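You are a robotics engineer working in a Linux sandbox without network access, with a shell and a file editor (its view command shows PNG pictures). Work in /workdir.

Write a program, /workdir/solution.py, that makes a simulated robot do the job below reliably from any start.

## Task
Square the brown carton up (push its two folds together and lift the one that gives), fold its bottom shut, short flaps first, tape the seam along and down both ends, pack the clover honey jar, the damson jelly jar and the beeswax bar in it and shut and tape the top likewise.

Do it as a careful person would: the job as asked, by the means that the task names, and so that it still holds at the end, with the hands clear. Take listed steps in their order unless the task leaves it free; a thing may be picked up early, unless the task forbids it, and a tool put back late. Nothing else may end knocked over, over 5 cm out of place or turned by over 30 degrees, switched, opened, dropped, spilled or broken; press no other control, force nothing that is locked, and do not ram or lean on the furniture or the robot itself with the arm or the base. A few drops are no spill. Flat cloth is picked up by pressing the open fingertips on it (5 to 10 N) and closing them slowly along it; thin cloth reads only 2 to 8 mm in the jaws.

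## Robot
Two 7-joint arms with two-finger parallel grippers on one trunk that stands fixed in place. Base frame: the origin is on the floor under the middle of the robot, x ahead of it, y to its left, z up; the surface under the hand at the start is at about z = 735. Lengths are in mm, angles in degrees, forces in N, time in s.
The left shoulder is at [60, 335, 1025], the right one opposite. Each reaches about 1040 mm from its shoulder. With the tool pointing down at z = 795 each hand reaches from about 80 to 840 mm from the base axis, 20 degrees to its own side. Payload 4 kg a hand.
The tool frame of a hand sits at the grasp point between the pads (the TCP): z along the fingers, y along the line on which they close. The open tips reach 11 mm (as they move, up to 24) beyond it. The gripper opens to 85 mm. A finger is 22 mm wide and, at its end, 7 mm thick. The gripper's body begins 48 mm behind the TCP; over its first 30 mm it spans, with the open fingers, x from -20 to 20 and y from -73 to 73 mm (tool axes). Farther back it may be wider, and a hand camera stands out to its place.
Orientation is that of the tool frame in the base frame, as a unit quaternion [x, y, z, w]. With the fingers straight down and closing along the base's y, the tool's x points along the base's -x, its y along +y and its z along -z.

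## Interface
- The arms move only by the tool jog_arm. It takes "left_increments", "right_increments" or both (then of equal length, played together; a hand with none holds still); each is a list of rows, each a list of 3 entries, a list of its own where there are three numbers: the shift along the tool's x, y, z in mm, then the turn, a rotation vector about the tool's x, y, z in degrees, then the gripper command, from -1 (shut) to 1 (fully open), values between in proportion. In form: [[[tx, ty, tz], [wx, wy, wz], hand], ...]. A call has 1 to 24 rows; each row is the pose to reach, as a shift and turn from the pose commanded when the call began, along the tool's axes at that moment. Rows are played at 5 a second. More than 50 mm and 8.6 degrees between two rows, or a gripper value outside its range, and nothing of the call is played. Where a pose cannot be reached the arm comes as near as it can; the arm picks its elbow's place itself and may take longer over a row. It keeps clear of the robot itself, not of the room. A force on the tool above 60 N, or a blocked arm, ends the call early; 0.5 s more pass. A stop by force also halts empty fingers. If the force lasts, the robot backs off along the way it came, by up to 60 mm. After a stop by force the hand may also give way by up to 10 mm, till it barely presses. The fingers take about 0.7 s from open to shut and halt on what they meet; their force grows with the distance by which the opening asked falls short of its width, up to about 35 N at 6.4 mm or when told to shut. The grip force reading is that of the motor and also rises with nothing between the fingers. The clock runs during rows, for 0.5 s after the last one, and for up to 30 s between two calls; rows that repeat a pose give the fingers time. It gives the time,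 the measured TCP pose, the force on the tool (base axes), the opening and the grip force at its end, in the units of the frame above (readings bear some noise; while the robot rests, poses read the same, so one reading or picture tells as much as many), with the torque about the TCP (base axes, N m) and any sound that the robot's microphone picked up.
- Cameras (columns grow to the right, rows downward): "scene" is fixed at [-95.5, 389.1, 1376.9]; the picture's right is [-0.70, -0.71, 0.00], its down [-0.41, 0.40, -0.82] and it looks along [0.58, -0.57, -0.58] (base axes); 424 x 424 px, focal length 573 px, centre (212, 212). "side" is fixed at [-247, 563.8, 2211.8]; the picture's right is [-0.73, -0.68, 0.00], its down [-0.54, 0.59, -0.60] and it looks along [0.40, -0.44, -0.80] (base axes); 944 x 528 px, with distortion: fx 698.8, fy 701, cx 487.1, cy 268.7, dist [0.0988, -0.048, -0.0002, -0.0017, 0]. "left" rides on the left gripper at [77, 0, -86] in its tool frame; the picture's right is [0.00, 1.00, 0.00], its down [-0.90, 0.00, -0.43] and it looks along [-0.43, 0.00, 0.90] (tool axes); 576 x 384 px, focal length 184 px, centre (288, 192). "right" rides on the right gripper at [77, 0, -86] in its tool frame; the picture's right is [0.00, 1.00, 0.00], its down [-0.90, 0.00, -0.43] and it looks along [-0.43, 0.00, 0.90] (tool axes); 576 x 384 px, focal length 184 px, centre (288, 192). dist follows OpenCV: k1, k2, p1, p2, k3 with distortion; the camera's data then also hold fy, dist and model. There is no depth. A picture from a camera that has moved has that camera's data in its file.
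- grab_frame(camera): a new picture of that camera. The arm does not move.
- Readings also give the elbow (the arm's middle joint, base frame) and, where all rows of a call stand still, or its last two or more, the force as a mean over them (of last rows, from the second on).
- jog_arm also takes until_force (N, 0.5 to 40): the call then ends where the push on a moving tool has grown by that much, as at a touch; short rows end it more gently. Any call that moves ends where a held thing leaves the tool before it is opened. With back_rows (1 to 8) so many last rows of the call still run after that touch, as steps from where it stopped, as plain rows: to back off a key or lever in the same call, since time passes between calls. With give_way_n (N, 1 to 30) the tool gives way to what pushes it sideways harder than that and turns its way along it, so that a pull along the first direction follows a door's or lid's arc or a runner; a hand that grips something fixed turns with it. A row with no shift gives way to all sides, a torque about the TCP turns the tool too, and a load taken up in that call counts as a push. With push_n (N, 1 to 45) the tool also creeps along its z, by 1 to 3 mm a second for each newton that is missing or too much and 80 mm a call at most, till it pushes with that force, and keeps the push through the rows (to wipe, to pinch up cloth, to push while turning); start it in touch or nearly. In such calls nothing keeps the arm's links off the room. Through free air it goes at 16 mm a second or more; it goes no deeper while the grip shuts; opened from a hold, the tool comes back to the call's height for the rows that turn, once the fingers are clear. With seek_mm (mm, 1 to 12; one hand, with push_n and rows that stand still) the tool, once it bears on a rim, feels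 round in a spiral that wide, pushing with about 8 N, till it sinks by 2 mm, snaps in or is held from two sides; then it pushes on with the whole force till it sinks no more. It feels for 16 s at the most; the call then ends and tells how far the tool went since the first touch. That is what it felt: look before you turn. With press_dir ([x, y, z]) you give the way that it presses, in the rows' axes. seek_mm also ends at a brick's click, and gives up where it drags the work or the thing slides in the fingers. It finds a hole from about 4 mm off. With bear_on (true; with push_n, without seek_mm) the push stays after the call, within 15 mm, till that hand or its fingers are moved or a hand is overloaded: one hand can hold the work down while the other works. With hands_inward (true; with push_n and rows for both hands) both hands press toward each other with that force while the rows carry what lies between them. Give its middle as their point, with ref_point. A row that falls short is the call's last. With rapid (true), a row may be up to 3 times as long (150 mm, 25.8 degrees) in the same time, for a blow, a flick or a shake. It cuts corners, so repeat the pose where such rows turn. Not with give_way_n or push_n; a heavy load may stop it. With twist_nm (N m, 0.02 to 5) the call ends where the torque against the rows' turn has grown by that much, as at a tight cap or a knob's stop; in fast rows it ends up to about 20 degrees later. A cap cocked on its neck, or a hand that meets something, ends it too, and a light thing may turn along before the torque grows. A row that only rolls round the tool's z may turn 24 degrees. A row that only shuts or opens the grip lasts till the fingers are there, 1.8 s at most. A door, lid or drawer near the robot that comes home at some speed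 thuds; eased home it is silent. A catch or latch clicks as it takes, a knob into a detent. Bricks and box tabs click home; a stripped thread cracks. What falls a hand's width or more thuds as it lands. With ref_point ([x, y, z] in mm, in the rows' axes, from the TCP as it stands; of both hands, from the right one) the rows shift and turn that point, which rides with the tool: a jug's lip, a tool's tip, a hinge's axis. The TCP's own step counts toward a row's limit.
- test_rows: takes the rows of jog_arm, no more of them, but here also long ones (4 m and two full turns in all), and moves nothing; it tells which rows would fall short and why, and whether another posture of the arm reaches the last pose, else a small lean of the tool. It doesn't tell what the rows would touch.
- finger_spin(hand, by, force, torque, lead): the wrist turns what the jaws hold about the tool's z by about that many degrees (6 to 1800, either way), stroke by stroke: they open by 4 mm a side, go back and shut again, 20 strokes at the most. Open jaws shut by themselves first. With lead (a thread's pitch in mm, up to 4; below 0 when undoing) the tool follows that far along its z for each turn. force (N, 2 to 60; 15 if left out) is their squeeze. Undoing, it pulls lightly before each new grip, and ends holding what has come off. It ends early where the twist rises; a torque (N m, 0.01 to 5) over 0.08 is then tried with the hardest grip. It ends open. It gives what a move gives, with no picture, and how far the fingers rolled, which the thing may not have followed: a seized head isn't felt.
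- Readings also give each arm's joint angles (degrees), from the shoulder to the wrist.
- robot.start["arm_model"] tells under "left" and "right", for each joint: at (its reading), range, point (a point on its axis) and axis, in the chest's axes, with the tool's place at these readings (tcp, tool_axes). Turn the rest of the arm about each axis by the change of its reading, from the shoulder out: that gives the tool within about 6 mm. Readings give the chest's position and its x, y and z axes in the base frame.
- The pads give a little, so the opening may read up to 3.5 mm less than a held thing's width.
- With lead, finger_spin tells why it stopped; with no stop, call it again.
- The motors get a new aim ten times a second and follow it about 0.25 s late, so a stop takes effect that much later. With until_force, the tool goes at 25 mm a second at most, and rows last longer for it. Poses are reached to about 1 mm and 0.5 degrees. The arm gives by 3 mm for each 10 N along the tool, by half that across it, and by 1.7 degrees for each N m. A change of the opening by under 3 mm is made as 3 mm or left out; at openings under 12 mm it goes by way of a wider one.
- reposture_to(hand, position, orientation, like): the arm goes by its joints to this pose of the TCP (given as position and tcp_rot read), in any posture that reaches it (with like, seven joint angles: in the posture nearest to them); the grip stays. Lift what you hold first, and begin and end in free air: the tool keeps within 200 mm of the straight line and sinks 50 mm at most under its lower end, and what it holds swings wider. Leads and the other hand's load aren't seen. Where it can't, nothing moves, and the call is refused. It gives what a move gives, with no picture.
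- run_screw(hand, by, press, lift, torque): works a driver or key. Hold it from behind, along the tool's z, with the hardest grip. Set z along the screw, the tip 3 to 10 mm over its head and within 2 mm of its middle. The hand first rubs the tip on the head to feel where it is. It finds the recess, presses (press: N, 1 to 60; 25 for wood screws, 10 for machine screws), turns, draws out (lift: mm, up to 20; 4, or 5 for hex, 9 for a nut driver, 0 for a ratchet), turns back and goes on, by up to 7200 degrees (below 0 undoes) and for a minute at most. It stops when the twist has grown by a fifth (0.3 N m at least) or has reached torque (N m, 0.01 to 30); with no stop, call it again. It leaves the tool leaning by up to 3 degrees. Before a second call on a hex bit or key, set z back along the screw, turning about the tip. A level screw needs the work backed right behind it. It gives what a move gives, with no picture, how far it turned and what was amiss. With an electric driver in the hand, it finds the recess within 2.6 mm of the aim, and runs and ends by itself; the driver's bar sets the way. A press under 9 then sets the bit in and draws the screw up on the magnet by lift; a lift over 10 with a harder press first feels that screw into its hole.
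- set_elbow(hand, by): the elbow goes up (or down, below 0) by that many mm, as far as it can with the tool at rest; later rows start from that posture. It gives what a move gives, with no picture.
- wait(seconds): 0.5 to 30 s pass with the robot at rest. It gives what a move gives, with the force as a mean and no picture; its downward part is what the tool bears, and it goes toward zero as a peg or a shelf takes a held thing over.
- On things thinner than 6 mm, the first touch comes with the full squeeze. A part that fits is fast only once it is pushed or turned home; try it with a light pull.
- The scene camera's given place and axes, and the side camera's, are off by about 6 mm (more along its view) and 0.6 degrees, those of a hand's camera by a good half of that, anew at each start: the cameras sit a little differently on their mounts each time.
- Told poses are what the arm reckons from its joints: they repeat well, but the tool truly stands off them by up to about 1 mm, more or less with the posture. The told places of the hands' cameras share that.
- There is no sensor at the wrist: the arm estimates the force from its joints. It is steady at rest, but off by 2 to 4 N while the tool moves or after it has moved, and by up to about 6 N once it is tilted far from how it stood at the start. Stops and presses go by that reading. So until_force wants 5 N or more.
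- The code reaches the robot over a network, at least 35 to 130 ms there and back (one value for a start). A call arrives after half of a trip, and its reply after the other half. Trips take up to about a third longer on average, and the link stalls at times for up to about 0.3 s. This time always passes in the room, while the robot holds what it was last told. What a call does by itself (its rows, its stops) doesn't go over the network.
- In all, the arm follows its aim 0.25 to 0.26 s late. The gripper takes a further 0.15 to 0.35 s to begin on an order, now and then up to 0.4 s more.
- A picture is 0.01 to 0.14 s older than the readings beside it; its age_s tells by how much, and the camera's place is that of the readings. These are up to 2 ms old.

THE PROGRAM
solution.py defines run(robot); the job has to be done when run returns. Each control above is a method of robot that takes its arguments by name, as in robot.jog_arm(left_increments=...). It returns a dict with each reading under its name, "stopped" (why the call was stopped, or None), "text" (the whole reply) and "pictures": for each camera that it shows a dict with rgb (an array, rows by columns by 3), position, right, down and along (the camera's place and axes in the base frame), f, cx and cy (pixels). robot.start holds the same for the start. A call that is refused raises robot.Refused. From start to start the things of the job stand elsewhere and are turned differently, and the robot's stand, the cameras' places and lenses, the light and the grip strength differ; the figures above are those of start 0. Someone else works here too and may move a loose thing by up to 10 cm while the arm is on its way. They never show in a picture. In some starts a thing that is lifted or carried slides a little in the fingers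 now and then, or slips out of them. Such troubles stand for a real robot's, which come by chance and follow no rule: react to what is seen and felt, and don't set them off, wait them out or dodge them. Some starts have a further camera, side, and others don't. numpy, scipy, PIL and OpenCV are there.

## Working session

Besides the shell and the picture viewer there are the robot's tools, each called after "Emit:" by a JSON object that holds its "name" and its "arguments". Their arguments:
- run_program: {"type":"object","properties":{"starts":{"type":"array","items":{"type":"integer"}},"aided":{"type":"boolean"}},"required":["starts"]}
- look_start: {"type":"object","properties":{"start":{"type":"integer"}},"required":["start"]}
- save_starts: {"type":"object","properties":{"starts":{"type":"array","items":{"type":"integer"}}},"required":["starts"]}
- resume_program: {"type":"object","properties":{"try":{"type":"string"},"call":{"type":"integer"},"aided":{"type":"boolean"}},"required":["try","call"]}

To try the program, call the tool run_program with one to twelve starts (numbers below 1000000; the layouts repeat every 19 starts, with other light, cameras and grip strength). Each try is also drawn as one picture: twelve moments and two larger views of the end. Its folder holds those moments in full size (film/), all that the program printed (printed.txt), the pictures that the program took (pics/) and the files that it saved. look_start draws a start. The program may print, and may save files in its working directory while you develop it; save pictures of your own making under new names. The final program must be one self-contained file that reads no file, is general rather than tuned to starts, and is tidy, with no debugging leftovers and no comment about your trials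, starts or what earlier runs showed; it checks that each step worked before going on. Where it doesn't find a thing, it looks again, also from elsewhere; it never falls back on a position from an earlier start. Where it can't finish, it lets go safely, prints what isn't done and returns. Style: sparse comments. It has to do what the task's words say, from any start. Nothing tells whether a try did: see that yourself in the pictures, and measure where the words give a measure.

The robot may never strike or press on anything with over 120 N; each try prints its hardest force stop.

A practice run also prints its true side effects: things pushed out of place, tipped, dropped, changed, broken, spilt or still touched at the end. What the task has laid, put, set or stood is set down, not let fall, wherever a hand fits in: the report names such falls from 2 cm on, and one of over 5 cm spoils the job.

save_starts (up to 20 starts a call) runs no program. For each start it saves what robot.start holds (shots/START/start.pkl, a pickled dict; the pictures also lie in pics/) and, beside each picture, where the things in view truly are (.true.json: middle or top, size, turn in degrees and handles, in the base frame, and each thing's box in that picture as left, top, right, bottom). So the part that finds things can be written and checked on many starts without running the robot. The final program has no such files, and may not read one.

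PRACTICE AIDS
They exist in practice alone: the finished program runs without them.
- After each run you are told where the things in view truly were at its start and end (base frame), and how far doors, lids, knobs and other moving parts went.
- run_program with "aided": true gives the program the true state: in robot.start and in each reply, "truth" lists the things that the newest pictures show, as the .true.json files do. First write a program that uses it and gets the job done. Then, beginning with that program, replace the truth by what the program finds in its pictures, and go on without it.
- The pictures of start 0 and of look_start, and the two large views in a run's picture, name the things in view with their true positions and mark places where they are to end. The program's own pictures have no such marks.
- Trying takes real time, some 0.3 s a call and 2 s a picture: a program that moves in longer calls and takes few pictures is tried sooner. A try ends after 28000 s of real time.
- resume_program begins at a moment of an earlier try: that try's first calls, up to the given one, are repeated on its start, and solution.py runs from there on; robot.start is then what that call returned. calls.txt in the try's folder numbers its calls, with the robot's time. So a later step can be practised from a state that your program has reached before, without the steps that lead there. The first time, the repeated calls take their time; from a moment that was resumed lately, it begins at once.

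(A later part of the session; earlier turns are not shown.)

Emit:
{"name": "run_program", "arguments": {"starts": [100,101,102,103,104,105,106,107,108,109,110,111], "aided": false}}

```text
start 100: the program ran to its end; ended at 922 s after 428 calls; force stops 0; side effects: none; picture: runs/072_start100/film.png
truly, at the start (base frame, mm): brown carton middle [497.0, -128.0, 737.0], turned -84.0 degrees; clover honey jar middle [581.0, 99.0, 768.0], turned -84.0 degrees; brown carton inside top [453.0, -133.0, 813.0], turned -84.0 degrees; damson jelly jar middle [664.0, 55.0, 768.0], turned 117.0 degrees; beeswax bar middle [481.0, 190.0, 747.0], turned 5.0 degrees; brown carton back wall middle [514.0, -277.0, 746.0], turned to 178.0 degrees (shut 90.0, open 0.0); brown carton back bottom flap middle [425.0, -287.0, 746.0], turned to 0.0 degrees (shut 90.0, open 0.0); brown carton right wall middle [518.0, -312.0, 739.0], turned to 2.0 degrees (shut 90.0, open 0.0); brown carton right bottom flap middle [433.0, -321.0, 739.0], turned to -0.0 degrees (shut 90.0, open 0.0); brown carton back top flap middle [602.0, -267.0, 746.0], turned to 0.0 degrees (shut 90.0, open 0.0); brown carton right top flap middle [602.0, -303.0, 739.0], turned to -0.0 degrees (shut 90.0, open 0.0); brown carton front bottom flap middle [409.0, -138.0, 737.0], turned to 0.0 degrees (shut 90.0, open 0.0); brown carton left wall middle [494.0, -93.0, 743.0], turned to 2.0 degrees (shut 90.0, open 0.0); brown carton left bottom flap middle [409.0, -102.0, 743.0], turned to 0.0 degrees (shut 90.0, open 0.0); brown carton front top flap middle [586.0, -118.0, 737.0], turned to 0.0 degrees (shut 90.0, open 0.0); brown carton left top flap middle [578.0, -84.0, 743.0],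 turned to 0.0 degrees (shut 90.0, open 0.0)
truly, at the end (base frame, mm): brown carton middle [522.0, -174.0, 787.0], turned -66.0 degrees; clover honey jar middle [420.0, -135.0, 775.0], turned 15.0 degrees; brown carton inside top [452.0, -205.0, 743.0], turned -66.0 degrees; damson jelly jar middle [485.0, -278.0, 775.0], turned 126.0 degrees; beeswax bar middle [453.0, -208.0, 754.0], turned -66.0 degrees; brown carton right top flap middle [481.0, -275.0, 834.0], turned to 90.0 degrees (shut 90.0, open 0.0); red tape gun middle [519.0, -521.0, 764.0], turned -3.0 degrees; brown carton right wall middle [497.0, -309.0, 787.0], turned to 88.5 degrees (shut 90.0, open 0.0); brown carton back top flap middle [418.0, -224.0, 838.0], turned to 90.3 degrees (shut 90.0, open 0.0); brown carton left top flap middle [424.0, -139.0, 834.0], turned to 90.0 degrees (shut 90.0, open 0.0); brown carton front top flap middle [487.0, -190.0, 838.0], turned to 90.3 degrees (shut 90.0, open 0.0); brown carton left wall middle [407.0, -105.0, 787.0], turned to 88.5 degrees (shut 90.0, open 0.0); brown carton back wall middle [383.0, -240.0, 787.0], turned to 91.5 degrees (shut 90.0, open 0.0); brown carton right bottom flap middle [481.0, -275.0, 740.0], turned to 89.7 degrees (shut 90.0, open 0.0); brown carton back bottom flap middle [418.0, -224.0, 737.0], turned to 90.0 degrees (shut 90.0, open 0.0); brown carton left bottom flap middle [424.0, -139.0, 740.0], turned to 89.7 degrees (shut 90.0, open 0.0)
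truly, parts that move: brown carton back wall turns from 90 (shut) to 0 (open) degrees: 178 at the start, 45.3 to 178 on the way, 91.5 at the end; brown carton back bottom flap turns from 90 (shut) to 0 (open) degrees: 0 at the start, 0 to 90.4 on the way, 90 at the end; brown carton right wall turns from 90 (shut) to 0 (open) degrees: 2 at the start, 2 to 134.7 on the way, 88.5 at the end; brown carton right bottom flap turns from 90 (shut) to 0 (open) degrees: -0 at the start, -0 to 148.2 on the way, 89.7 at the end; brown carton back top flap turns from 90 (shut) to 0 (open) degrees: 0 at the start, -0.3 to 90.3 on the way, 90.3 at the end; brown carton right top flap turns from 90 (shut) to 0 (open) degrees: -0 at the start, -0 to 111.6 on the way, 90 at the end; brown carton front bottom flap turns from 90 (shut) to 0 (open) degrees: 0 at the start, 0 to 90.4 on the way, 90 at the end; brown carton left wall turns from 90 (shut) to 0 (open) degrees: 2 at the start, 2 to 134.7 on the way, 88.5 at the end
Done.

start 101: the program ran to its end; ended at 964 s after 446 calls; force stops 0; side effects: none; picture: runs/072_start101/film.png
truly, at the start (base frame, mm): brown carton middle [392.0, 60.0, 737.0], turned -90.0 degrees; clover honey jar middle [414.0, 227.0, 768.0], turned 62.0 degrees; brown carton inside top [347.0, 60.0, 813.0], turned -90.0 degrees; damson jelly jar middle [560.0, 214.0, 768.0], turned 101.0 degrees; beeswax bar middle [678.0, 147.0, 747.0], turned -32.0 degrees; brown carton back top flap middle [480.0, -91.0, 746.0], turned to 0.0 degrees (shut 90.0, open 0.0); brown carton back wall middle [391.0, -90.0, 746.0], turned to 178.0 degrees (shut 90.0, open 0.0); brown carton right top flap middle [476.0, -126.0, 739.0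], turned to -0.0 degrees (shut 90.0, open 0.0); brown carton right wall middle [391.0, -126.0, 739.0], turned to 2.0 degrees (shut 90.0, open 0.0); brown carton front top flap middle [481.0, 59.0, 737.0], turned to 0.0 degrees (shut 90.0, open 0.0); brown carton left top flap middle [477.0, 94.0, 743.0], turned to 0.0 degrees (shut 90.0, open 0.0); brown carton back bottom flap middle [302.0, -90.0, 746.0], turned to 0.0 degrees (shut 90.0, open 0.0); brown carton left wall middle [392.0, 95.0, 743.0], turned to 2.0 degrees (shut 90.0, open 0.0); brown carton right bottom flap middle [306.0, -125.0, 739.0], turned to -0.0 degrees (shut 90.0, open 0.0); brown carton front bottom flap middle [303.0, 60.0, 737.0], turned to 0.0 degrees (shut 90.0, open 0.0); brown carton left bottom flap middle [307.0, 95.0, 743.0], turned to 0.0 degrees (shut 90.0, open 0.0)
truly, at the end (base frame, mm): brown carton middle [516.0, -174.0, 787.0], turned -67.0 degrees; clover honey jar middle [417.0, -136.0, 775.0], turned 70.0 degrees; brown carton inside top [445.0, -204.0, 743.0], turned -67.0 degrees; damson jelly jar middle [478.0, -278.0, 775.0], turned 109.0 degrees; beeswax bar middle [449.0, -209.0, 754.0], turned -67.0 degrees; brown carton right top flap middle [474.0, -275.0, 834.0], turned to 90.0 degrees (shut 90.0, open 0.0); brown carton right wall middle [490.0, -309.0, 787.0], turned to 87.5 degrees (shut 90.0, open 0.0); red tape gun middle [563.0, -499.0, 764.0], turned 14.0 degrees; brown carton back top flap middle [412.0, -225.0, 838.0], turned to 90.3 degrees (shut 90.0, open 0.0); brown carton left top flap middle [419.0, -138.0, 834.0], turned to 90.0 degrees (shut 90.0, open 0.0); brown carton front top flap middle [481.0, -188.0, 838.0], turned to 90.3 degrees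 (shut 90.0, open 0.0); brown carton left wall middle [403.0, -104.0, 787.0], turned to 87.5 degrees (shut 90.0, open 0.0); brown carton back wall middle [377.0, -239.0, 787.0], turned to 92.5 degrees (shut 90.0, open 0.0); brown carton back bottom flap middle [412.0, -225.0, 737.0], turned to 90.0 degrees (shut 90.0, open 0.0); brown carton left bottom flap middle [419.0, -138.0, 740.0], turned to 89.7 degrees (shut 90.0, open 0.0); brown carton front bottom flap middle [481.0, -188.0, 737.0], turned to 90.0 degrees (shut 90.0, open 0.0)
truly, parts that move: brown carton back top flap turns from 90 (shut) to 0 (open) degrees: 0 at the start, -0.1 to 90.3 on the way, 90.3 at the end; brown carton back wall turns from 90 (shut) to 0 (open) degrees: 178 at the start, 47.2 to 178 on the way, 92.5 at the end; brown carton right top flap turns from 90 (shut) to 0 (open) degrees: -0 at the start, -0 to 111.6 on the way, 90 at the end; brown carton right wall turns from 90 (shut) to 0 (open) degrees: 2 at the start, 2 to 132.8 on the way, 87.5 at the end; brown carton front top flap turns from 90 (shut) to 0 (open) degrees: 0 at the start, 0 to 90.9 on the way, 90.3 at the end; brown carton left top flap turns from 90 (shut) to 0 (open) degrees: 0 at the start, 0 to 111.1 on the way, 90 at the end; brown carton back bottom flap turns from 90 (shut) to 0 (open) degrees: 0 at the start, 0 to 90.3 on the way, 90 at the end; brown carton left wall turns from 90 (shut) to 0 (open) degrees: 2 at the start, 2 to 132.8 on the way, 87.5 at the end
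Done.

start 102: the program ran to its end; ended at 968 s after 473 calls; force stops 0; side effects: none; picture: runs/072_start102/film.png
truly, at the start (base frame, mm): brown carton middle [412.0, -151.0, 737.0], turned -91.0 degrees; clover honey jar middle [482.0, 173.0, 768.0], turned -95.0 degrees; brown carton inside top [367.0, -151.0, 813.0], turned -91.0 degrees; damson jelly jar middle [558.0, 68.0, 768.0], turned 1.0 degrees; beeswax bar middle [346.0, 61.0, 747.0], turned 84.0 degrees; brown carton back top flap middle [500.0, -302.0, 746.0], turned to 0.0 degrees (shut 90.0, open 0.0); brown carton right top flap middle [495.0, -337.0, 739.0], turned to -0.0 degrees (shut 90.0, open 0.0); brown carton back wall middle [411.0, -301.0, 746.0], turned to 178.0 degrees (shut 90.0, open 0.0); brown carton right wall middle [410.0, -337.0, 739.0], turned to 2.0 degrees (shut 90.0, open 0.0); red tape gun middle [444.0, -513.0, 764.0], turned 5.0 degrees; brown carton back bottom flap middle [322.0, -301.0, 746.0], turned to 0.0 degrees (shut 90.0, open 0.0); brown carton right bottom flap middle [325.0, -336.0, 739.0], turned to -0.0 degrees (shut 90.0, open 0.0); brown carton front top flap middle [501.0, -152.0, 737.0], turned to 0.0 degrees (shut 90.0, open 0.0); carton leaflet middle [759.0, -200.0, 868.0], turned -90.0 degrees; brown carton left top flap middle [497.0, -117.0, 743.0], turned to 0.0 degrees (shut 90.0, open 0.0); brown carton left wall middle [412.0, -116.0, 743.0], turned to 2.0 degrees (shut 90.0, open 0.0)
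truly, at the end (base frame, mm): brown carton middle [515.0, -175.0, 787.0], turned -67.0 degrees; clover honey jar middle [416.0, -137.0, 775.0], turned -87.0 degrees; brown carton inside top [445.0, -204.0, 743.0], turned -67.0 degrees; damson jelly jar middle [476.0, -279.0, 775.0], turned 8.0 degrees; beeswax bar middle [447.0, -208.0, 754.0], turned 113.0 degrees; brown carton right top flap middle [473.0, -276.0, 834.0], turned to 90.0 degrees (shut 90.0, open 0.0); red tape gun middle [444.0, -515.0, 764.0], turned 5.0 degrees; brown carton right wall middle [489.0, -311.0, 787.0], turned to 87.5 degrees (shut 90.0, open 0.0); brown carton back top flap middle [412.0, -225.0, 838.0], turned to 90.3 degrees (shut 90.0, open 0.0); brown carton left top flap middle [419.0, -139.0, 834.0], turned to 90.0 degrees (shut 90.0, open 0.0); brown carton front top flap middle [480.0, -189.0, 838.0], turned to 90.3 degrees (shut 90.0, open 0.0); brown carton left wall middle [402.0, -104.0, 787.0], turned to 87.5 degrees (shut 90.0, open 0.0); brown carton back wall middle [376.0, -240.0, 787.0], turned to 92.5 degrees (shut 90.0, open 0.0); brown carton right bottom flap middle [473.0, -276.0, 740.0], turned to 89.7 degrees (shut 90.0, open 0.0); brown carton back bottom flap middle [412.0, -225.0, 737.0], turned to 90.0 degrees (shut 90.0, open 0.0); brown carton left bottom flap middle [419.0, -139.0, 740.0], turned to 89.7 degrees (shut 90.0, open 0.0)
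truly, parts that move: brown carton back top flap turns from 90 (shut) to 0 (open) degrees: 0 at the start, 0 to 90.3 on the way, 90.3 at the end; brown carton right top flap turns from 90 (shut) to 0 (open) degrees: -0 at the start, -0 to 111.6 on the way, 90 at the end; brown carton back wall turns from 90 (shut) to 0 (open) degrees: 178 at the start, 47.3 to 178 on the way, 92.5 at the end; brown carton right wall turns from 90 (shut) to 0 (open) degrees: 2 at the start, 2 to 132.7 on the way, 87.5 at the end; brown carton back bottom flap turns from 90 (shut) to 0 (open) degrees: 0 at the start, 0 to 90.4 on the way, 90 at the end; brown carton right bottom flap turns from 90 (shut) to 0 (open) degrees: -0 at the start, -0.1 to 149.7 on the way, 89.7 at the end; brown carton front top flap turns from 90 (shut) to 0 (open) degrees: 0 at the start, 0 to 90.9 on the way, 90.3 at the end; brown carton left top flap turns from 90 (shut) to 0 (open) degrees: 0 at the start, 0 to 111 on the way, 90 at the end
Done.

start 103: the program ran to its end; ended at 942 s after 455 calls; force stops 0; side effects: none; picture: runs/072_start103/film.png
truly, at the start (base frame, mm): clover honey jar middle [443.0, 163.0, 768.0], turned -12.0 degrees; brown carton inside top [302.0, -38.0, 813.0], turned -76.0 degrees; damson jelly jar middle [595.0, -20.0, 768.0], turned -171.0 degrees; beeswax bar middle [561.0, 97.0, 747.0], turned 168.0 degrees; brown carton back top flap middle [468.0, -151.0, 746.0], turned to 0.0 degrees (shut 90.0, open 0.0); brown carton back wall middle [382.0, -172.0, 746.0], turned to 178.0 degrees (shut 90.0, open 0.0); carton leaflet middle [748.0, -127.0, 868.0], turned -92.0 degrees; brown carton front top flap middle [431.0, -5.0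, 737.0], turned to 0.0 degrees (shut 90.0, open 0.0); brown carton back bottom flap middle [295.0, -194.0, 746.0], turned to 0.0 degrees (shut 90.0, open 0.0); brown carton left top flap middle [419.0, 28.0, 743.0], turned to 0.0 degrees (shut 90.0, open 0.0); brown carton left wall middle [337.0, 7.0, 743.0], turned to 2.0 degrees (shut 90.0, open 0.0); brown carton front bottom flap middle [259.0, -49.0, 737.0], turned to 0.0 degrees (shut 90.0, open 0.0); brown carton left bottom flap middle [254.0, -13.0, 743.0], turned to 0.0 degrees (shut 90.0, open 0.0); red tape gun middle [568.0, -547.0, 764.0], turned 5.0 degrees
truly, at the end (base frame, mm): brown carton middle [515.0, -173.0, 787.0], turned -67.0 degrees; clover honey jar middle [415.0, -133.0, 775.0], turned -4.0 degrees; damson jelly jar middle [477.0, -275.0, 775.0], turned -163.0 degrees; beeswax bar middle [447.0, -205.0, 754.0], turned 113.0 degrees; brown carton right top flap middle [473.0, -274.0, 834.0], turned to 90.0 degrees (shut 90.0, open 0.0); brown carton right wall middle [489.0, -309.0, 787.0], turned to 87.5 degrees (shut 90.0, open 0.0); red tape gun middle [568.0, -546.0, 764.0], turned 5.0 degrees; brown carton back top flap middle [411.0, -224.0, 838.0], turned to 90.3 degrees (shut 90.0, open 0.0); brown carton left top flap middle [418.0, -137.0, 834.0], turned to 90.0 degrees (shut 90.0, open 0.0); brown carton front top flap middle [480.0, -188.0, 838.0], turned to 90.3 degrees (shut 90.0, open 0.0); brown carton left wall middle [402.0, -103.0, 787.0], turned to 87.5 degrees (shut 90.0, open 0.0); brown carton back wall middle [376.0, -239.0, 787.0], turned to 92.5 degrees (shut 90.0, open 0.0); brown carton back bottom flap middle [411.0, -224.0, 737.0], turned to 90.0 degrees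 (shut 90.0, open 0.0); brown carton left bottom flap middle [418.0, -137.0, 740.0], turned to 89.7 degrees (shut 90.0, open 0.0); brown carton front bottom flap middle [480.0, -188.0, 737.0], turned to 90.0 degrees (shut 90.0, open 0.0); carton leaflet middle [748.0, -127.0, 868.0], turned -92.0 degrees
truly, parts that move: brown carton back top flap turns from 90 (shut) to 0 (open) degrees: 0 at the start, -0.1 to 90.3 on the way, 90.3 at the end; brown carton back wall turns from 90 (shut) to 0 (open) degrees: 178 at the start, 47.5 to 178 on the way, 92.5 at the end; brown carton front top flap turns from 90 (shut) to 0 (open) degrees: 0 at the start, 0 to 90.9 on the way, 90.3 at the end; brown carton back bottom flap turns from 90 (shut) to 0 (open) degrees: 0 at the start, 0 to 90.4 on the way, 90 at the end; brown carton left top flap turns from 90 (shut) to 0 (open) degrees: 0 at the start, 0 to 111.5 on the way, 90 at the end; brown carton left wall turns from 90 (shut) to 0 (open) degrees: 2 at the start, 2 to 132.5 on the way, 87.5 at the end; brown carton front bottom flap turns from 90 (shut) to 0 (open) degrees: 0 at the start, 0 to 90.4 on the way, 90 at the end; brown carton left bottom flap turns from 90 (shut) to 0 (open) degrees: 0 at the start, -0.1 to 148.8 on the way, 89.7 at the end
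Done.

start 104: the program ran to its end; ended at 1194 s after 612 calls; force stops 0; side effects: none; picture: runs/072_start104/film.png
truly, at the start (base frame, mm): brown carton middle [388.0, -250.0, 737.0], turned -56.0 degrees; clover honey jar middle [478.0, -9.0, 768.0], turned 118.0 degrees; brown carton inside top [352.0, -276.0, 813.0], turned -56.0 degrees; damson jelly jar middle [334.0, -8.0, 768.0], turned 57.0 degrees; beeswax bar middle [634.0, 49.0, 747.0], turned -162.0 degrees; brown carton back wall middle [473.0, -374.0, 746.0], turned to 178.0 degrees (shut 90.0, open 0.0); brown carton back bottom flap middle [400.0, -424.0, 746.0], turned to 0.0 degrees (shut 90.0, open 0.0); brown carton right bottom flap middle [423.0, -451.0, 739.0], turned to -0.0 degrees (shut 90.0, open 0.0); brown carton back top flap middle [547.0, -324.0, 746.0], turned to 0.0 degrees (shut 90.0, open 0.0); red tape gun middle [472.0, -614.0, 764.0], turned -11.0 degrees; brown carton front bottom flap middle [315.0, -301.0, 737.0], turned to 0.0 degrees (shut 90.0, open 0.0); brown carton left wall middle [369.0, -221.0, 743.0], turned to 2.0 degrees (shut 90.0, open 0.0); brown carton front top flap middle [462.0, -200.0, 737.0], turned to 0.0 degrees (shut 90.0, open 0.0); brown carton left bottom flap middle [299.0, -270.0, 743.0], turned to 0.0 degrees (shut 90.0, open 0.0); carton leaflet middle [784.0, -342.0, 868.0], turned -91.0 degrees; brown carton left top flap middle [439.0, -173.0, 743.0], turned to 0.0 degrees (shut 90.0, open 0.0)
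truly, at the end (base frame, mm): brown carton middle [516.0, -174.0, 787.0], turned -67.0 degrees; clover honey jar middle [415.0, -135.0, 775.0], turned 122.0 degrees; brown carton inside top [445.0, -204.0, 743.0], turned -67.0 degrees; damson jelly jar middle [475.0, -277.0, 775.0], turned 69.0 degrees; beeswax bar middle [446.0, -205.0, 754.0], turned 113.0 degrees; brown carton right top flap middle [473.0, -275.0, 834.0], turned to 90.0 degrees (shut 90.0, open 0.0); brown carton right wall middle [489.0, -310.0, 787.0], turned to 87.5 degrees (shut 90.0, open 0.0); red tape gun middle [472.0, -613.0, 764.0], turned -11.0 degrees; brown carton back top flap middle [412.0, -224.0, 838.0], turned to 90.3 degrees (shut 90.0, open 0.0); brown carton left top flap middle [419.0, -138.0, 834.0], turned to 90.0 degrees (shut 90.0, open 0.0); brown carton front top flap middle [481.0, -189.0, 838.0], turned to 90.3 degrees (shut 90.0, open 0.0); brown carton left wall middle [403.0, -103.0, 787.0], turned to 87.5 degrees (shut 90.0, open 0.0); brown carton back wall middle [377.0, -239.0, 787.0], turned to 92.5 degrees (shut 90.0, open 0.0); brown carton back bottom flap middle [412.0, -224.0, 737.0], turned to 90.0 degrees (shut 90.0, open 0.0); carton leaflet middle [790.0, -342.0, 868.0], turned -90.0 degrees; brown carton left bottom flap middle [419.0, -138.0, 740.0], turned to 89.7 degrees (shut 90.0, open 0.0)
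truly, parts that move: brown carton back wall turns from 90 (shut) to 0 (open) degrees: 178 at the start, 46.3 to 178 on the way, 92.5 at the end; brown carton back bottom flap turns from 90 (shut) to 0 (open) degrees: 0 at the start, 0 to 90.4 on the way, 90 at the end; brown carton right bottom flap turns from 90 (shut) to 0 (open) degrees: -0 at the start, -0 to 150.4 on the way, 89.7 at the end; brown carton back top flap turns from 90 (shut) to 0 (open) degrees: 0 at the start, 0 to 90.3 on the way, 90.3 at the end; brown carton front bottom flap turns from 90 (shut) to 0 (open) degrees: 0 at the start, 0 to 90.4 on the way, 90 at the end; brown carton left wall turns from 90 (shut) to 0 (open) degrees: 2 at the start, 2 to 133.7 on the way, 87.5 at the end; brown carton front top flap turns from 90 (shut) to 0 (open) degrees: 0 at the start, 0 to 90.9 on the way, 90.3 at the end; brown carton left bottom flap turns from 90 (shut) to 0 (open) degrees: 0 at the start, 0 to 147.7 on the way, 89.7 at the end
Trouble at "tape the bottom": stopped in row 8 (right hand): the held thing left the tool; the commanded pose is now the measured one
Trouble at "pack the damson jelly jar": stopped in row 5 (left hand): the held thing left the tool; the commanded pose is now the measured one
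Trouble at "tape the top": stopped in row 5 (right hand): the held thing left the tool; the commanded pose is now the measured one
Done.

start 105: the program ran to its end; ended at 972 s after 476 calls; force stops 0; side effects: none; picture: runs/072_start105/film.png
truly, at the start (base frame, mm): brown carton middle [417.0, -99.0, 737.0], turned -63.0 degrees; clover honey jar middle [469.0, 111.0, 768.0], turned 164.0 degrees; brown carton inside top [378.0, -119.0, 813.0], turned -63.0 degrees; damson jelly jar middle [293.0, 125.0, 768.0], turned 174.0 degrees; beeswax bar middle [527.0, 251.0, 747.0], turned 30.0 degrees; brown carton back top flap middle [565.0, -192.0, 746.0], turned to 0.0 degrees (shut 90.0, open 0.0); brown carton back wall middle [485.0, -232.0, 746.0], turned to 178.0 degrees (shut 90.0, open 0.0); brown carton right top flap middle [577.0, -225.0, 739.0], turned to -0.0 degrees (shut 90.0, open 0.0); brown carton right wall middle [502.0, -264.0, 739.0], turned to 2.0 degrees (shut 90.0, open 0.0); brown carton back bottom flap middle [406.0, -273.0, 746.0], turned to 0.0 degrees (shut 90.0, open 0.0); brown carton front top flap middle [496.0, -59.0, 737.0], turned to 0.0 degrees (shut 90.0, open 0.0); brown carton right bottom flap middle [426.0, -302.0, 739.0], turned to -0.0 degrees (shut 90.0, open 0.0); carton leaflet middle [759.0, -151.0, 868.0], turned -90.0 degrees; brown carton left top flap middle [477.0, -29.0, 743.0], turned to 0.0 degrees (shut 90.0, open 0.0); brown carton left wall middle [401.0, -68.0, 743.0], turned to 2.0 degrees (shut 90.0, open 0.0); brown carton front bottom flap middle [338.0, -139.0, 737.0], turned to 0.0 degrees (shut 90.0, open 0.0)
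truly, at the end (base frame, mm): brown carton middle [516.0, -174.0, 787.0], turned -67.0 degrees; clover honey jar middle [417.0, -138.0, 775.0], turned 172.0 degrees; brown carton inside top [445.0, -204.0, 743.0], turned -67.0 degrees; beeswax bar middle [446.0, -207.0, 754.0], turned 113.0 degrees; brown carton right top flap middle [474.0, -275.0, 834.0], turned to 90.0 degrees (shut 90.0, open 0.0); red tape gun middle [510.0, -471.0, 764.0], turned 4.0 degrees; brown carton right wall middle [490.0, -310.0, 787.0], turned to 87.5 degrees (shut 90.0, open 0.0); brown carton back top flap middle [412.0, -225.0, 838.0], turned to 90.3 degrees (shut 90.0, open 0.0); brown carton left top flap middle [419.0, -138.0, 834.0], turned to 90.0 degrees (shut 90.0, open 0.0); brown carton front top flap middle [481.0, -189.0, 838.0], turned to 90.3 degrees (shut 90.0, open 0.0); brown carton left wall middle [403.0, -104.0, 787.0], turned to 87.5 degrees (shut 90.0, open 0.0); brown carton back wall middle [377.0, -240.0, 787.0], turned to 92.5 degrees (shut 90.0, open 0.0); brown carton right bottom flap middle [474.0, -275.0, 740.0], turned to 89.7 degrees (shut 90.0, open 0.0); brown carton back bottom flap middle [412.0, -225.0, 737.0], turned to 90.0 degrees (shut 90.0, open 0.0); brown carton left bottom flap middle [419.0, -138.0, 740.0], turned to 89.7 degrees (shut 90.0, open 0.0); brown carton front bottom flap middle [481.0, -189.0, 737.0], turned to 90.0 degrees (shut 90.0, open 0.0)
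truly, parts that move: brown carton back top flap turns from 90 (shut) to 0 (open) degrees: 0 at the start, -0.1 to 90.3 on the way, 90.3 at the end; brown carton back wall turns from 90 (shut) to 0 (open) degrees: 178 at the start, 47.5 to 178 on the way, 92.5 at the end; brown carton right top flap turns from 90 (shut) to 0 (open) degrees: -0 at the start, -0 to 110.9 on the way, 90 at the end; brown carton right wall turns from 90 (shut) to 0 (open) degrees: 2 at the start, 2 to 132.5 on the way, 87.5 at the end; brown carton back bottom flap turns from 90 (shut) to 0 (open) degrees: 0 at the start, 0 to 90.3 on the way, 90 at the end; brown carton front top flap turns from 90 (shut) to 0 (open) degrees: 0 at the start, -0.3 to 90.9 on the way, 90.3 at the end; brown carton right bottom flap turns from 90 (shut) to 0 (open) degrees: -0 at the start, -0.1 to 149.7 on the way, 89.7 at the end; brown carton left top flap turns from 90 (shut) to 0 (open) degrees: 0 at the start, 0 to 110.8 on the way, 90 at the end
Trouble at "pack the beeswax bar": stopped in row 5 (left hand): the held thing left the tool; the commanded pose is now the measured one
Done.

start 106: the program ran to its end; ended at 883 s after 427 calls; force stops 0; side effects: none; picture: runs/072_start106/film.png
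truly, at the start (base frame, mm): brown carton middle [480.0, -205.0, 737.0], turned -90.0 degrees; clover honey jar middle [343.0, 15.0, 768.0], turned 177.0 degrees; brown carton inside top [435.0, -205.0, 813.0], turned -90.0 degrees; damson jelly jar middle [483.0, 87.0, 768.0], turned 68.0 degrees; beeswax bar middle [649.0, 0.0, 747.0], turned 41.0 degrees; brown carton back wall middle [480.0, -355.0, 746.0], turned to 178.0 degrees (shut 90.0, open 0.0); brown carton back bottom flap middle [391.0, -355.0, 746.0], turned to 0.0 degrees (shut 90.0, open 0.0); brown carton left wall middle [480.0, -170.0, 743.0], turned to 2.0 degrees (shut 90.0, open 0.0); brown carton back top flap middle [569.0, -355.0, 746.0], turned to 0.0 degrees (shut 90.0, open 0.0); brown carton front bottom flap middle [391.0, -205.0, 737.0], turned to 0.0 degrees (shut 90.0, open 0.0); brown carton right wall middle [480.0, -390.0, 739.0], turned to 2.0 degrees (shut 90.0, open 0.0); brown carton left bottom flap middle [395.0, -170.0, 743.0], turned to 0.0 degrees (shut 90.0, open 0.0); brown carton front top flap middle [569.0, -205.0, 737.0], turned to 0.0 degrees (shut 90.0, open 0.0); brown carton right bottom flap middle [395.0, -390.0, 739.0], turned to -0.0 degrees (shut 90.0, open 0.0); brown carton left top flap middle [565.0, -170.0, 743.0], turned to 0.0 degrees (shut 90.0, open 0.0); brown carton right top flap middle [565.0, -390.0, 739.0], turned to -0.0 degrees (shut 90.0, open 0.0)
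truly, at the end (base frame, mm): brown carton middle [515.0, -174.0, 787.0], turned -67.0 degrees; clover honey jar middle [414.0, -135.0, 775.0], turned -176.0 degrees; brown carton inside top [444.0, -203.0, 743.0], turned -67.0 degrees; damson jelly jar middle [474.0, -276.0, 775.0], turned 76.0 degrees; beeswax bar middle [444.0, -206.0, 754.0], turned -67.0 degrees; brown carton right top flap middle [473.0, -275.0, 834.0], turned to 90.0 degrees (shut 90.0, open 0.0); brown carton right wall middle [489.0, -310.0, 787.0], turned to 87.5 degrees (shut 90.0, open 0.0); red tape gun middle [494.0, -610.0, 764.0], turned 5.0 degrees; brown carton back top flap middle [411.0, -224.0, 838.0], turned to 90.3 degrees (shut 90.0, open 0.0); brown carton left top flap middle [418.0, -138.0, 834.0], turned to 90.0 degrees (shut 90.0, open 0.0); brown carton front top flap middle [480.0, -189.0, 838.0], turned to 90.3 degrees (shut 90.0, open 0.0); brown carton left wall middle [402.0, -103.0, 787.0], turned to 87.5 degrees (shut 90.0, open 0.0); brown carton back wall middle [376.0, -239.0, 787.0], turned to 92.5 degrees (shut 90.0, open 0.0); brown carton right bottom flap middle [473.0, -275.0, 740.0], turned to 89.7 degrees (shut 90.0, open 0.0); brown carton back bottom flap middle [411.0, -224.0, 737.0], turned to 90.0 degrees (shut 90.0, open 0.0); brown carton left bottom flap middle [418.0, -138.0, 740.0], turned to 89.7 degrees (shut 90.0, open 0.0)
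truly, parts that move: brown carton back wall turns from 90 (shut) to 0 (open) degrees: 178 at the start, 47.1 to 178 on the way, 92.5 at the end; brown carton back bottom flap turns from 90 (shut) to 0 (open) degrees: 0 at the start, 0 to 90.3 on the way, 90 at the end; brown carton left wall turns from 90 (shut) to 0 (open) degrees: 2 at the start, 2 to 132.9 on the way, 87.5 at the end; brown carton back top flap turns from 90 (shut) to 0 (open) degrees: 0 at the start, 0 to 90.3 on the way, 90.3 at the end; brown carton front bottom flap turns from 90 (shut) to 0 (open) degrees: 0 at the start, 0 to 90.4 on the way, 90 at the end; brown carton right wall turns from 90 (shut) to 0 (open) degrees: 2 at the start, 2 to 132.9 on the way, 87.5 at the end; brown carton left bottom flap turns from 90 (shut) to 0 (open) degrees: 0 at the start, -0.1 to 148.5 on the way, 89.7 at the end; brown carton front top flap turns from 90 (shut) to 0 (open) degrees: 0 at the start, 0 to 90.9 on the way, 90.3 at the end
Done.

start 107: the program ran to its end; ended at 896 s after 433 calls; force stops 0; side effects: none; picture: runs/072_start107/film.png
truly, at the start (base frame, mm): brown carton middle [343.0, -1.0, 737.0], turned -69.0 degrees; clover honey jar middle [313.0, 308.0, 768.0], turned 173.0 degrees; brown carton inside top [302.0, -17.0, 813.0], turned -69.0 degrees; damson jelly jar middle [415.0, 241.0, 768.0], turned -74.0 degrees; beeswax bar middle [520.0, 132.0, 747.0], turned 82.0 degrees; brown carton back top flap middle [480.0, -109.0, 746.0], turned to 0.0 degrees (shut 90.0, open 0.0); brown carton back wall middle [397.0, -141.0, 746.0], turned to 178.0 degrees (shut 90.0, open 0.0); brown carton right top flap middle [489.0, -143.0, 739.0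], turned to -0.0 degrees (shut 90.0, open 0.0); brown carton right wall middle [410.0, -173.0, 739.0], turned to 2.0 degrees (shut 90.0, open 0.0); carton leaflet middle [684.0, -97.0, 868.0], turned -92.0 degrees; brown carton back bottom flap middle [314.0, -172.0, 746.0], turned to 0.0 degrees (shut 90.0, open 0.0); brown carton front top flap middle [426.0, 31.0, 737.0], turned to 0.0 degrees (shut 90.0, open 0.0); brown carton right bottom flap middle [331.0, -204.0, 739.0], turned to -0.0 degrees (shut 90.0, open 0.0); brown carton left top flap middle [410.0, 63.0, 743.0], turned to 0.0 degrees (shut 90.0, open 0.0); brown carton left wall middle [331.0, 32.0, 743.0], turned to 2.0 degrees (shut 90.0, open 0.0); brown carton front bottom flap middle [261.0, -33.0, 737.0], turned to 0.0 degrees (shut 90.0, open 0.0)
truly, at the end (base frame, mm): brown carton middle [515.0, -175.0, 787.0], turned -67.0 degrees; clover honey jar middle [413.0, -136.0, 775.0], turned -179.0 degrees; brown carton inside top [444.0, -205.0, 743.0], turned -67.0 degrees; damson jelly jar middle [474.0, -278.0, 775.0], turned -66.0 degrees; beeswax bar middle [444.0, -208.0, 754.0], turned 113.0 degrees; brown carton right top flap middle [473.0, -276.0, 834.0], turned to 90.0 degrees (shut 90.0, open 0.0); red tape gun middle [509.0, -447.0, 764.0], turned 25.0 degrees; brown carton right wall middle [489.0, -310.0, 787.0], turned to 87.9 degrees (shut 90.0, open 0.0); brown carton back top flap middle [411.0, -225.0, 838.0], turned to 90.3 degrees (shut 90.0, open 0.0); brown carton left top flap middle [417.0, -139.0, 834.0], turned to 90.0 degrees (shut 90.0, open 0.0); brown carton front top flap middle [479.0, -190.0, 838.0], turned to 90.3 degrees (shut 90.0, open 0.0); brown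 carton left wall middle [401.0, -105.0, 787.0], turned to 87.9 degrees (shut 90.0, open 0.0); brown carton back wall middle [375.0, -240.0, 787.0], turned to 92.1 degrees (shut 90.0, open 0.0); brown carton right bottom flap middle [473.0, -276.0, 740.0], turned to 89.7 degrees (shut 90.0, open 0.0); carton leaflet middle [685.0, -97.0, 868.0], turned -92.0 degrees; brown carton back bottom flap middle [411.0, -225.0, 737.0], turned to 90.0 degrees (shut 90.0, open 0.0)
truly, parts that move: brown carton back top flap turns from 90 (shut) to 0 (open) degrees: 0 at the start, -0.4 to 90.3 on the way, 90.3 at the end; brown carton back wall turns from 90 (shut) to 0 (open) degrees: 178 at the start, 46.3 to 178 on the way, 92.1 at the end; brown carton right top flap turns from 90 (shut) to 0 (open) degrees: -0 at the start, -0 to 111.1 on the way, 90 at the end; brown carton right wall turns from 90 (shut) to 0 (open) degrees: 2 at the start, 2 to 133.7 on the way, 87.9 at the end; brown carton back bottom flap turns from 90 (shut) to 0 (open) degrees: 0 at the start, 0 to 90.3 on the way, 90 at the end; brown carton front top flap turns from 90 (shut) to 0 (open) degrees: 0 at the start, 0 to 90.9 on the way, 90.3 at the end; brown carton right bottom flap turns from 90 (shut) to 0 (open) degrees: -0 at the start, -0 to 148.8 on the way, 89.7 at the end; brown carton left top flap turns from 90 (shut) to 0 (open) degrees: 0 at the start, 0 to 111.1 on the way, 90 at the end
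Done.

start 108: the program ran to its end; ended at 997 s after 485 calls; force stops 0; side effects: none; picture: runs/072_start108/film.png
truly, at the start (base frame, mm): brown carton middle [472.0, -126.0, 737.0], turned -116.0 degrees; clover honey jar middle [563.0, 66.0, 768.0], turned -37.0 degrees; brown carton inside top [432.0, -106.0, 813.0], turned -116.0 degrees; damson jelly jar middle [414.0, 99.0, 768.0], turned 169.0 degrees; beeswax bar middle [667.0, 196.0, 747.0], turned -54.0 degrees; brown carton back top flap middle [486.0, -300.0, 746.0], turned to 0.0 degrees (shut 90.0, open 0.0); brown carton back wall middle [406.0, -261.0, 746.0], turned to 178.0 degrees (shut 90.0, open 0.0); brown carton front top flap middle [552.0, -165.0, 737.0], turned to 0.0 degrees (shut 90.0, open 0.0); brown carton left top flap middle [564.0, -132.0, 743.0], turned to 0.0 degrees (shut 90.0, open 0.0); brown carton left wall middle [487.0, -94.0, 743.0], turned to 2.0 degrees (shut 90.0, open 0.0); brown carton back bottom flap middle [326.0, -222.0, 746.0], turned to 0.0 degrees (shut 90.0, open 0.0); brown carton front bottom flap middle [392.0, -87.0, 737.0], turned to 0.0 degrees (shut 90.0, open 0.0); brown carton left bottom flap middle [411.0, -57.0, 743.0], turned to 0.0 degrees (shut 90.0, open 0.0); carton leaflet middle [746.0, -117.0, 868.0], turned -82.0 degrees; red tape gun middle [531.0, -538.0, 764.0], turned -14.0 degrees
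truly, at the end (base frame, mm): brown carton middle [515.0, -174.0, 787.0], turned -67.0 degrees; clover honey jar middle [415.0, -137.0, 775.0], turned 27.0 degrees; brown carton inside top [444.0, -204.0, 743.0], turned -67.0 degrees; damson jelly jar middle [476.0, -278.0, 775.0], turned 178.0 degrees; beeswax bar middle [445.0, -208.0, 754.0], turned -67.0 degrees; brown carton right top flap middle [473.0, -275.0, 834.0], turned to 90.0 degrees (shut 90.0, open 0.0); brown carton right wall middle [489.0, -310.0, 787.0], turned to 87.5 degrees (shut 90.0, open 0.0); red tape gun middle [532.0, -539.0, 764.0], turned -14.0 degrees; brown carton back top flap middle [411.0, -225.0, 838.0], turned to 90.3 degrees (shut 90.0, open 0.0); brown carton left top flap middle [418.0, -138.0, 834.0], turned to 90.0 degrees (shut 90.0, open 0.0); brown carton front top flap middle [480.0, -189.0, 838.0], turned to 90.3 degrees (shut 90.0, open 0.0); brown carton left wall middle [402.0, -104.0, 787.0], turned to 87.5 degrees (shut 90.0, open 0.0); brown carton back wall middle [376.0, -240.0, 787.0], turned to 92.5 degrees (shut 90.0, open 0.0); brown carton back bottom flap middle [411.0, -225.0, 737.0], turned to 90.0 degrees (shut 90.0, open 0.0); brown carton left bottom flap middle [418.0, -138.0, 740.0], turned to 89.7 degrees (shut 90.0, open 0.0); brown carton front bottom flap middle [480.0, -189.0, 737.0], turned to 90.0 degrees (shut 90.0, open 0.0)
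truly, parts that move: brown carton back top flap turns from 90 (shut) to 0 (open) degrees: 0 at the start, 0 to 90.3 on the way, 90.3 at the end; brown carton back wall turns from 90 (shut) to 0 (open) degrees: 178 at the start, 47.4 to 178 on the way, 92.5 at the end; brown carton front top flap turns from 90 (shut) to 0 (open) degrees: 0 at the start, 0 to 90.9 on the way, 90.3 at the end; brown carton left top flap turns from 90 (shut) to 0 (open) degrees: 0 at the start, 0 to 111 on the way, 90 at the end; brown carton left wall turns from 90 (shut) to 0 (open) degrees: 2 at the start, 2 to 132.6 on the way, 87.5 at the end; brown carton back bottom flap turns from 90 (shut) to 0 (open) degrees: 0 at the start, 0 to 90.3 on the way, 90 at the end; brown carton front bottom flap turns from 90 (shut) to 0 (open) degrees: 0 at the start, 0 to 90.3 on the way, 90 at the end; brown carton left bottom flap turns from 90 (shut) to 0 (open) degrees: 0 at the start, -0.2 to 148.7 on the way, 89.7 at the end
Done.

start 109: the program ran to its end; ended at 1241 s after 645 calls; force stops 0; side effects: none; picture: runs/072_start109/film.png
truly, at the start (base frame, mm): brown carton middle [323.0, -162.0, 737.0], turned -17.0 degrees; clover honey jar middle [436.0, 174.0, 768.0], turned -170.0 degrees; brown carton inside top [310.0, -205.0, 813.0], turned -17.0 degrees; damson jelly jar middle [426.0, 15.0, 768.0], turned -87.0 degrees; beeswax bar middle [337.0, 189.0, 747.0], turned 137.0 degrees; brown carton back wall middle [466.0, -205.0, 746.0], turned to 178.0 degrees (shut 90.0, open 0.0); brown carton back bottom flap middle [441.0, -290.0, 746.0], turned to 0.0 degrees (shut 90.0, open 0.0); brown carton right wall middle [500.0, -215.0, 739.0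], turned to 2.0 degrees (shut 90.0, open 0.0); brown carton back top flap middle [492.0, -120.0, 746.0], turned to 0.0 degrees (shut 90.0, open 0.0); brown carton right top flap middle [524.0, -133.0, 739.0], turned to -0.0 degrees (shut 90.0, open 0.0); carton leaflet middle [723.0, -143.0, 868.0], turned -97.0 degrees; brown carton front bottom flap middle [297.0, -247.0, 737.0], turned to 0.0 degrees (shut 90.0, open 0.0); brown carton left wall middle [289.0, -152.0, 743.0], turned to 2.0 degrees (shut 90.0, open 0.0); brown carton front top flap middle [348.0, -77.0, 737.0], turned to 0.0 degrees (shut 90.0, open 0.0); brown carton left bottom flap middle [265.0, -233.0, 743.0], turned to 0.0 degrees (shut 90.0, open 0.0); brown carton left top flap middle [313.0, -71.0, 743.0], turned to 0.0 degrees (shut 90.0, open 0.0)
truly, at the end (base frame, mm): brown carton middle [517.0, -177.0, 787.0], turned -67.0 degrees; clover honey jar middle [419.0, -140.0, 775.0], turned -169.0 degrees; brown carton inside top [446.0, -207.0, 743.0], turned -67.0 degrees; beeswax bar middle [449.0, -212.0, 754.0], turned 113.0 degrees; brown carton right top flap middle [475.0, -278.0, 834.0], turned to 90.0 degrees (shut 90.0, open 0.0); brown carton right wall middle [491.0, -312.0, 787.0], turned to 87.5 degrees (shut 90.0, open 0.0); red tape gun middle [573.0, -577.0, 764.0], turned 106.0 degrees; brown carton back top flap middle [413.0, -228.0, 838.0], turned to 90.3 degrees (shut 90.0, open 0.0); brown carton left top flap middle [420.0, -141.0, 834.0], turned to 90.0 degrees (shut 90.0, open 0.0); brown carton front top flap middle [482.0, -191.0, 838.0], turned to 90.3 degrees (shut 90.0, open 0.0); brown carton left wall middle [404.0, -107.0, 787.0], turned to 87.5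 degrees (shut 90.0, open 0.0); brown carton back wall middle [378.0, -242.0, 787.0], turned to 92.5 degrees (shut 90.0, open 0.0); brown carton back bottom flap middle [413.0, -228.0, 737.0], turned to 90.0 degrees (shut 90.0, open 0.0); brown carton left bottom flap middle [420.0, -141.0, 740.0], turned to 89.7 degrees (shut 90.0, open 0.0); brown carton front bottom flap middle [482.0, -191.0, 737.0], turned to 90.0 degrees (shut 90.0, open 0.0)
truly, parts that move: brown carton back wall turns from 90 (shut) to 0 (open) degrees: 178 at the start, 47.4 to 178 on the way, 92.5 at the end; brown carton back bottom flap turns from 90 (shut) to 0 (open) degrees: 0 at the start, 0 to 90.5 on the way, 90 at the end; brown carton right wall turns from 90 (shut) to 0 (open) degrees: 2 at the start, 2 to 132.6 on the way, 87.5 at the end; brown carton back top flap turns from 90 (shut) to 0 (open) degrees: 0 at the start, -1.2 to 90.3 on the way, 90.3 at the end; brown carton right top flap turns from 90 (shut) to 0 (open) degrees: -0 at the start, -0 to 111.3 on the way, 90 at the end; brown carton front bottom flap turns from 90 (shut) to 0 (open) degrees: 0 at the start, 0 to 90.5 on the way, 90 at the end; brown carton left wall turns from 90 (shut) to 0 (open) degrees: 2 at the start, 2 to 132.6 on the way, 87.5 at the end; brown carton front top flap turns from 90 (shut) to 0 (open) degrees: 0 at the start, -0.3 to 90.9 on the way, 90.3 at the end
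Trouble at "tape the bottom": stopped in row 17 (right hand): the held thing left the tool; the commanded pose is now the measured one
Trouble at "pack the clover honey jar": stopped in row 5 (left hand): the held thing left the tool; the commanded pose is now the measured one
Trouble at "pack the beeswax bar": stopped in row 5 (left hand): the held thing left the tool; the commanded pose is now the measured one
Done.

start 110: the program ran to its end; ended at 978 s after 475 calls; force stops 0; side effects: none; picture: runs/072_start110/film.png
truly, at the start (base frame, mm): brown carton middle [428.0, -140.0, 737.0], turned -111.0 degrees; clover honey jar middle [437.0, 109.0, 768.0], turned 63.0 degrees; brown carton inside top [387.0, -124.0, 813.0], turned -111.0 degrees; damson jelly jar middle [444.0, 205.0, 768.0], turned -12.0 degrees; beeswax bar middle [323.0, 107.0, 747.0], turned -31.0 degrees; brown carton back top flap middle [456.0, -312.0, 746.0], turned to 0.0 degrees (shut 90.0, open 0.0); brown carton back wall middle [374.0, -279.0, 746.0], turned to 178.0 degrees (shut 90.0, open 0.0); brown carton right top flap middle [440.0, -343.0, 739.0], turned to -0.0 degrees (shut 90.0, open 0.0); brown carton front top flap middle [511.0, -172.0, 737.0], turned to 0.0 degrees (shut 90.0, open 0.0); brown carton right wall middle [361.0, -312.0, 739.0], turned to 2.0 degrees (shut 90.0, open 0.0); brown carton left top flap middle [520.0, -138.0, 743.0], turned to 0.0 degrees (shut 90.0, open 0.0); brown carton left wall middle [441.0, -107.0, 743.0], turned to 2.0 degrees (shut 90.0, open 0.0); brown carton back bottom flap middle [291.0, -247.0, 746.0], turned to 0.0 degrees (shut 90.0, open 0.0); carton leaflet middle [701.0, -67.0, 868.0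], turned -85.0 degrees; brown carton right bottom flap middle [282.0, -281.0, 739.0], turned to -0.0 degrees (shut 90.0, open 0.0); brown carton front bottom flap middle [346.0, -107.0, 737.0], turned to 0.0 degrees (shut 90.0, open 0.0)
truly, at the end (base frame, mm): brown carton middle [516.0, -174.0, 787.0], turned -67.0 degrees; clover honey jar middle [415.0, -135.0, 775.0], turned 100.0 degrees; brown carton inside top [445.0, -204.0, 743.0], turned -67.0 degrees; damson jelly jar middle [475.0, -277.0, 775.0], turned -4.0 degrees; beeswax bar middle [445.0, -205.0, 754.0], turned -67.0 degrees; brown carton right top flap middle [473.0, -275.0, 834.0], turned to 90.0 degrees (shut 90.0, open 0.0); red tape gun middle [451.0, -560.0, 764.0], turned 20.0 degrees; brown carton right wall middle [490.0, -310.0, 787.0], turned to 87.5 degrees (shut 90.0, open 0.0); brown carton back top flap middle [412.0, -225.0, 838.0], turned to 90.2 degrees (shut 90.0, open 0.0); brown carton left top flap middle [419.0, -138.0, 834.0], turned to 90.0 degrees (shut 90.0, open 0.0); brown carton front top flap middle [480.0, -189.0, 838.0], turned to 90.3 degrees (shut 90.0, open 0.0); brown carton left wall middle [402.0, -104.0, 787.0], turned to 87.5 degrees (shut 90.0, open 0.0); brown carton back wall middle [377.0, -239.0, 787.0], turned to 92.5 degrees (shut 90.0, open 0.0); carton leaflet middle [701.0, -67.0, 868.0], turned -85.0 degrees; brown carton back bottom flap middle [412.0, -225.0, 737.0], turned to 90.0 degrees (shut 90.0, open 0.0); brown carton left bottom flap middle [419.0, -138.0, 740.0], turned to 89.7 degrees (shut 90.0, open 0.0)
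truly, parts that move: brown carton back top flap turns from 90 (shut) to 0 (open) degrees: 0 at the start, -0.3 to 90.3 on the way, 90.2 at the end; brown carton back wall turns from 90 (shut) to 0 (open) degrees: 178 at the start, 47 to 178 on the way, 92.5 at the end; brown carton right top flap turns from 90 (shut) to 0 (open) degrees: -0 at the start, -0 to 110.9 on the way, 90 at the end; brown carton front top flap turns from 90 (shut) to 0 (open) degrees: 0 at the start, 0 to 90.9 on the way, 90.3 at the end; brown carton right wall turns from 90 (shut) to 0 (open) degrees: 2 at the start, 2 to 133 on the way, 87.5 at the end; brown carton left top flap turns from 90 (shut) to 0 (open) degrees: 0 at the start, 0 to 111.8 on the way, 90 at the end; brown carton left wall turns from 90 (shut) to 0 (open) degrees: 2 at the start, 2 to 133 on the way, 87.5 at the end; brown carton back bottom flap turns from 90 (shut) to 0 (open) degrees: 0 at the start, 0 to 90.3 on the way, 90 at the end
Done.

start 111: the program ran to its end; ended at 1001 s after 493 calls; force stops 0; side effects: none; picture: runs/072_start111/film.png
truly, at the start (base frame, mm): clover honey jar middle [325.0, 24.0, 768.0], turned 59.0 degrees; brown carton inside top [441.0, -212.0, 813.0], turned -126.0 degrees; damson jelly jar middle [532.0, 102.0, 768.0], turned 0.0 degrees; beeswax bar middle [440.0, -16.0, 747.0], turned -23.0 degrees; brown carton back top flap middle [462.0, -412.0, 746.0], turned to 0.0 degrees (shut 90.0, open 0.0); brown carton back wall middle [390.0, -360.0, 746.0], turned to 178.0 degrees (shut 90.0, open 0.0); brown carton left bottom flap middle [429.0, -160.0, 743.0], turned to 0.0 degrees (shut 90.0, open 0.0); brown carton right top flap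 middle [438.0, -438.0, 739.0], turned to -0.0 degrees (shut 90.0, open 0.0); red tape gun middle [464.0, -550.0, 764.0], turned 22.0 degrees; brown carton right wall middle [369.0, -388.0, 739.0], turned to 2.0 degrees (shut 90.0, open 0.0); brown carton front top flap middle [550.0, -290.0, 737.0], turned to 0.0 degrees (shut 90.0, open 0.0); brown carton front bottom flap middle [406.0, -186.0, 737.0], turned to 0.0 degrees (shut 90.0, open 0.0); brown carton left top flap middle [567.0, -260.0, 743.0], turned to 0.0 degrees (shut 90.0, open 0.0); brown carton back bottom flap middle [318.0, -308.0, 746.0], turned to 0.0 degrees (shut 90.0, open 0.0); brown carton left wall middle [498.0, -210.0, 743.0], turned to 2.0 degrees (shut 90.0, open 0.0); brown carton right bottom flap middle [300.0, -338.0, 739.0], turned to -0.0 degrees (shut 90.0, open 0.0)
truly, at the end (base frame, mm): brown carton middle [516.0, -174.0, 787.0], turned -67.0 degrees; clover honey jar middle [417.0, -134.0, 775.0], turned 64.0 degrees; brown carton inside top [445.0, -203.0, 743.0], turned -67.0 degrees; damson jelly jar middle [478.0, -276.0, 775.0], turned 8.0 degrees; beeswax bar middle [447.0, -205.0, 754.0], turned -67.0 degrees; brown carton right top flap middle [474.0, -275.0, 834.0], turned to 90.0 degrees (shut 90.0, open 0.0); red tape gun middle [464.0, -549.0, 764.0], turned 22.0 degrees; brown carton right wall middle [490.0, -309.0, 787.0], turned to 87.5 degrees (shut 90.0, open 0.0); brown carton back top flap middle [412.0, -224.0, 838.0], turned to 90.3 degrees (shut 90.0, open 0.0); brown carton left top flap middle [419.0, -138.0, 834.0], turned to 90.0 degrees (shut 90.0, open 0.0); brown carton front top flap middle [481.0, -188.0, 838.0], turned to 90.3 degrees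 (shut 90.0, open 0.0); brown carton left wall middle [403.0, -103.0, 787.0], turned to 87.5 degrees (shut 90.0, open 0.0); brown carton back wall middle [377.0, -239.0, 787.0], turned to 92.5 degrees (shut 90.0, open 0.0); brown carton right bottom flap middle [474.0, -275.0, 740.0], turned to 89.7 degrees (shut 90.0, open 0.0); brown carton back bottom flap middle [412.0, -224.0, 737.0], turned to 90.0 degrees (shut 90.0, open 0.0); brown carton left bottom flap middle [419.0, -138.0, 740.0], turned to 89.7 degrees (shut 90.0, open 0.0)
truly, parts that move: brown carton back top flap turns from 90 (shut) to 0 (open) degrees: 0 at the start, -0.1 to 90.3 on the way, 90.3 at the end; brown carton back wall turns from 90 (shut) to 0 (open) degrees: 178 at the start, 46.9 to 178 on the way, 92.5 at the end; brown carton left bottom flap turns from 90 (shut) to 0 (open) degrees: 0 at the start, -0.5 to 149.9 on the way, 89.7 at the end; brown carton right top flap turns from 90 (shut) to 0 (open) degrees: -0 at the start, -0 to 111.1 on the way, 90 at the end; brown carton right wall turns from 90 (shut) to 0 (open) degrees: 2 at the start, 2 to 133.1 on the way, 87.5 at the end; brown carton front top flap turns from 90 (shut) to 0 (open) degrees: 0 at the start, 0 to 90.9 on the way, 90.3 at the end; brown carton front bottom flap turns from 90 (shut) to 0 (open) degrees: 0 at the start, 0 to 90.3 on the way, 90 at the end; brown carton left top flap turns from 90 (shut) to 0 (open) degrees: 0 at the start, 0 to 111.6 on the way, 90 at the end
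Done.
```

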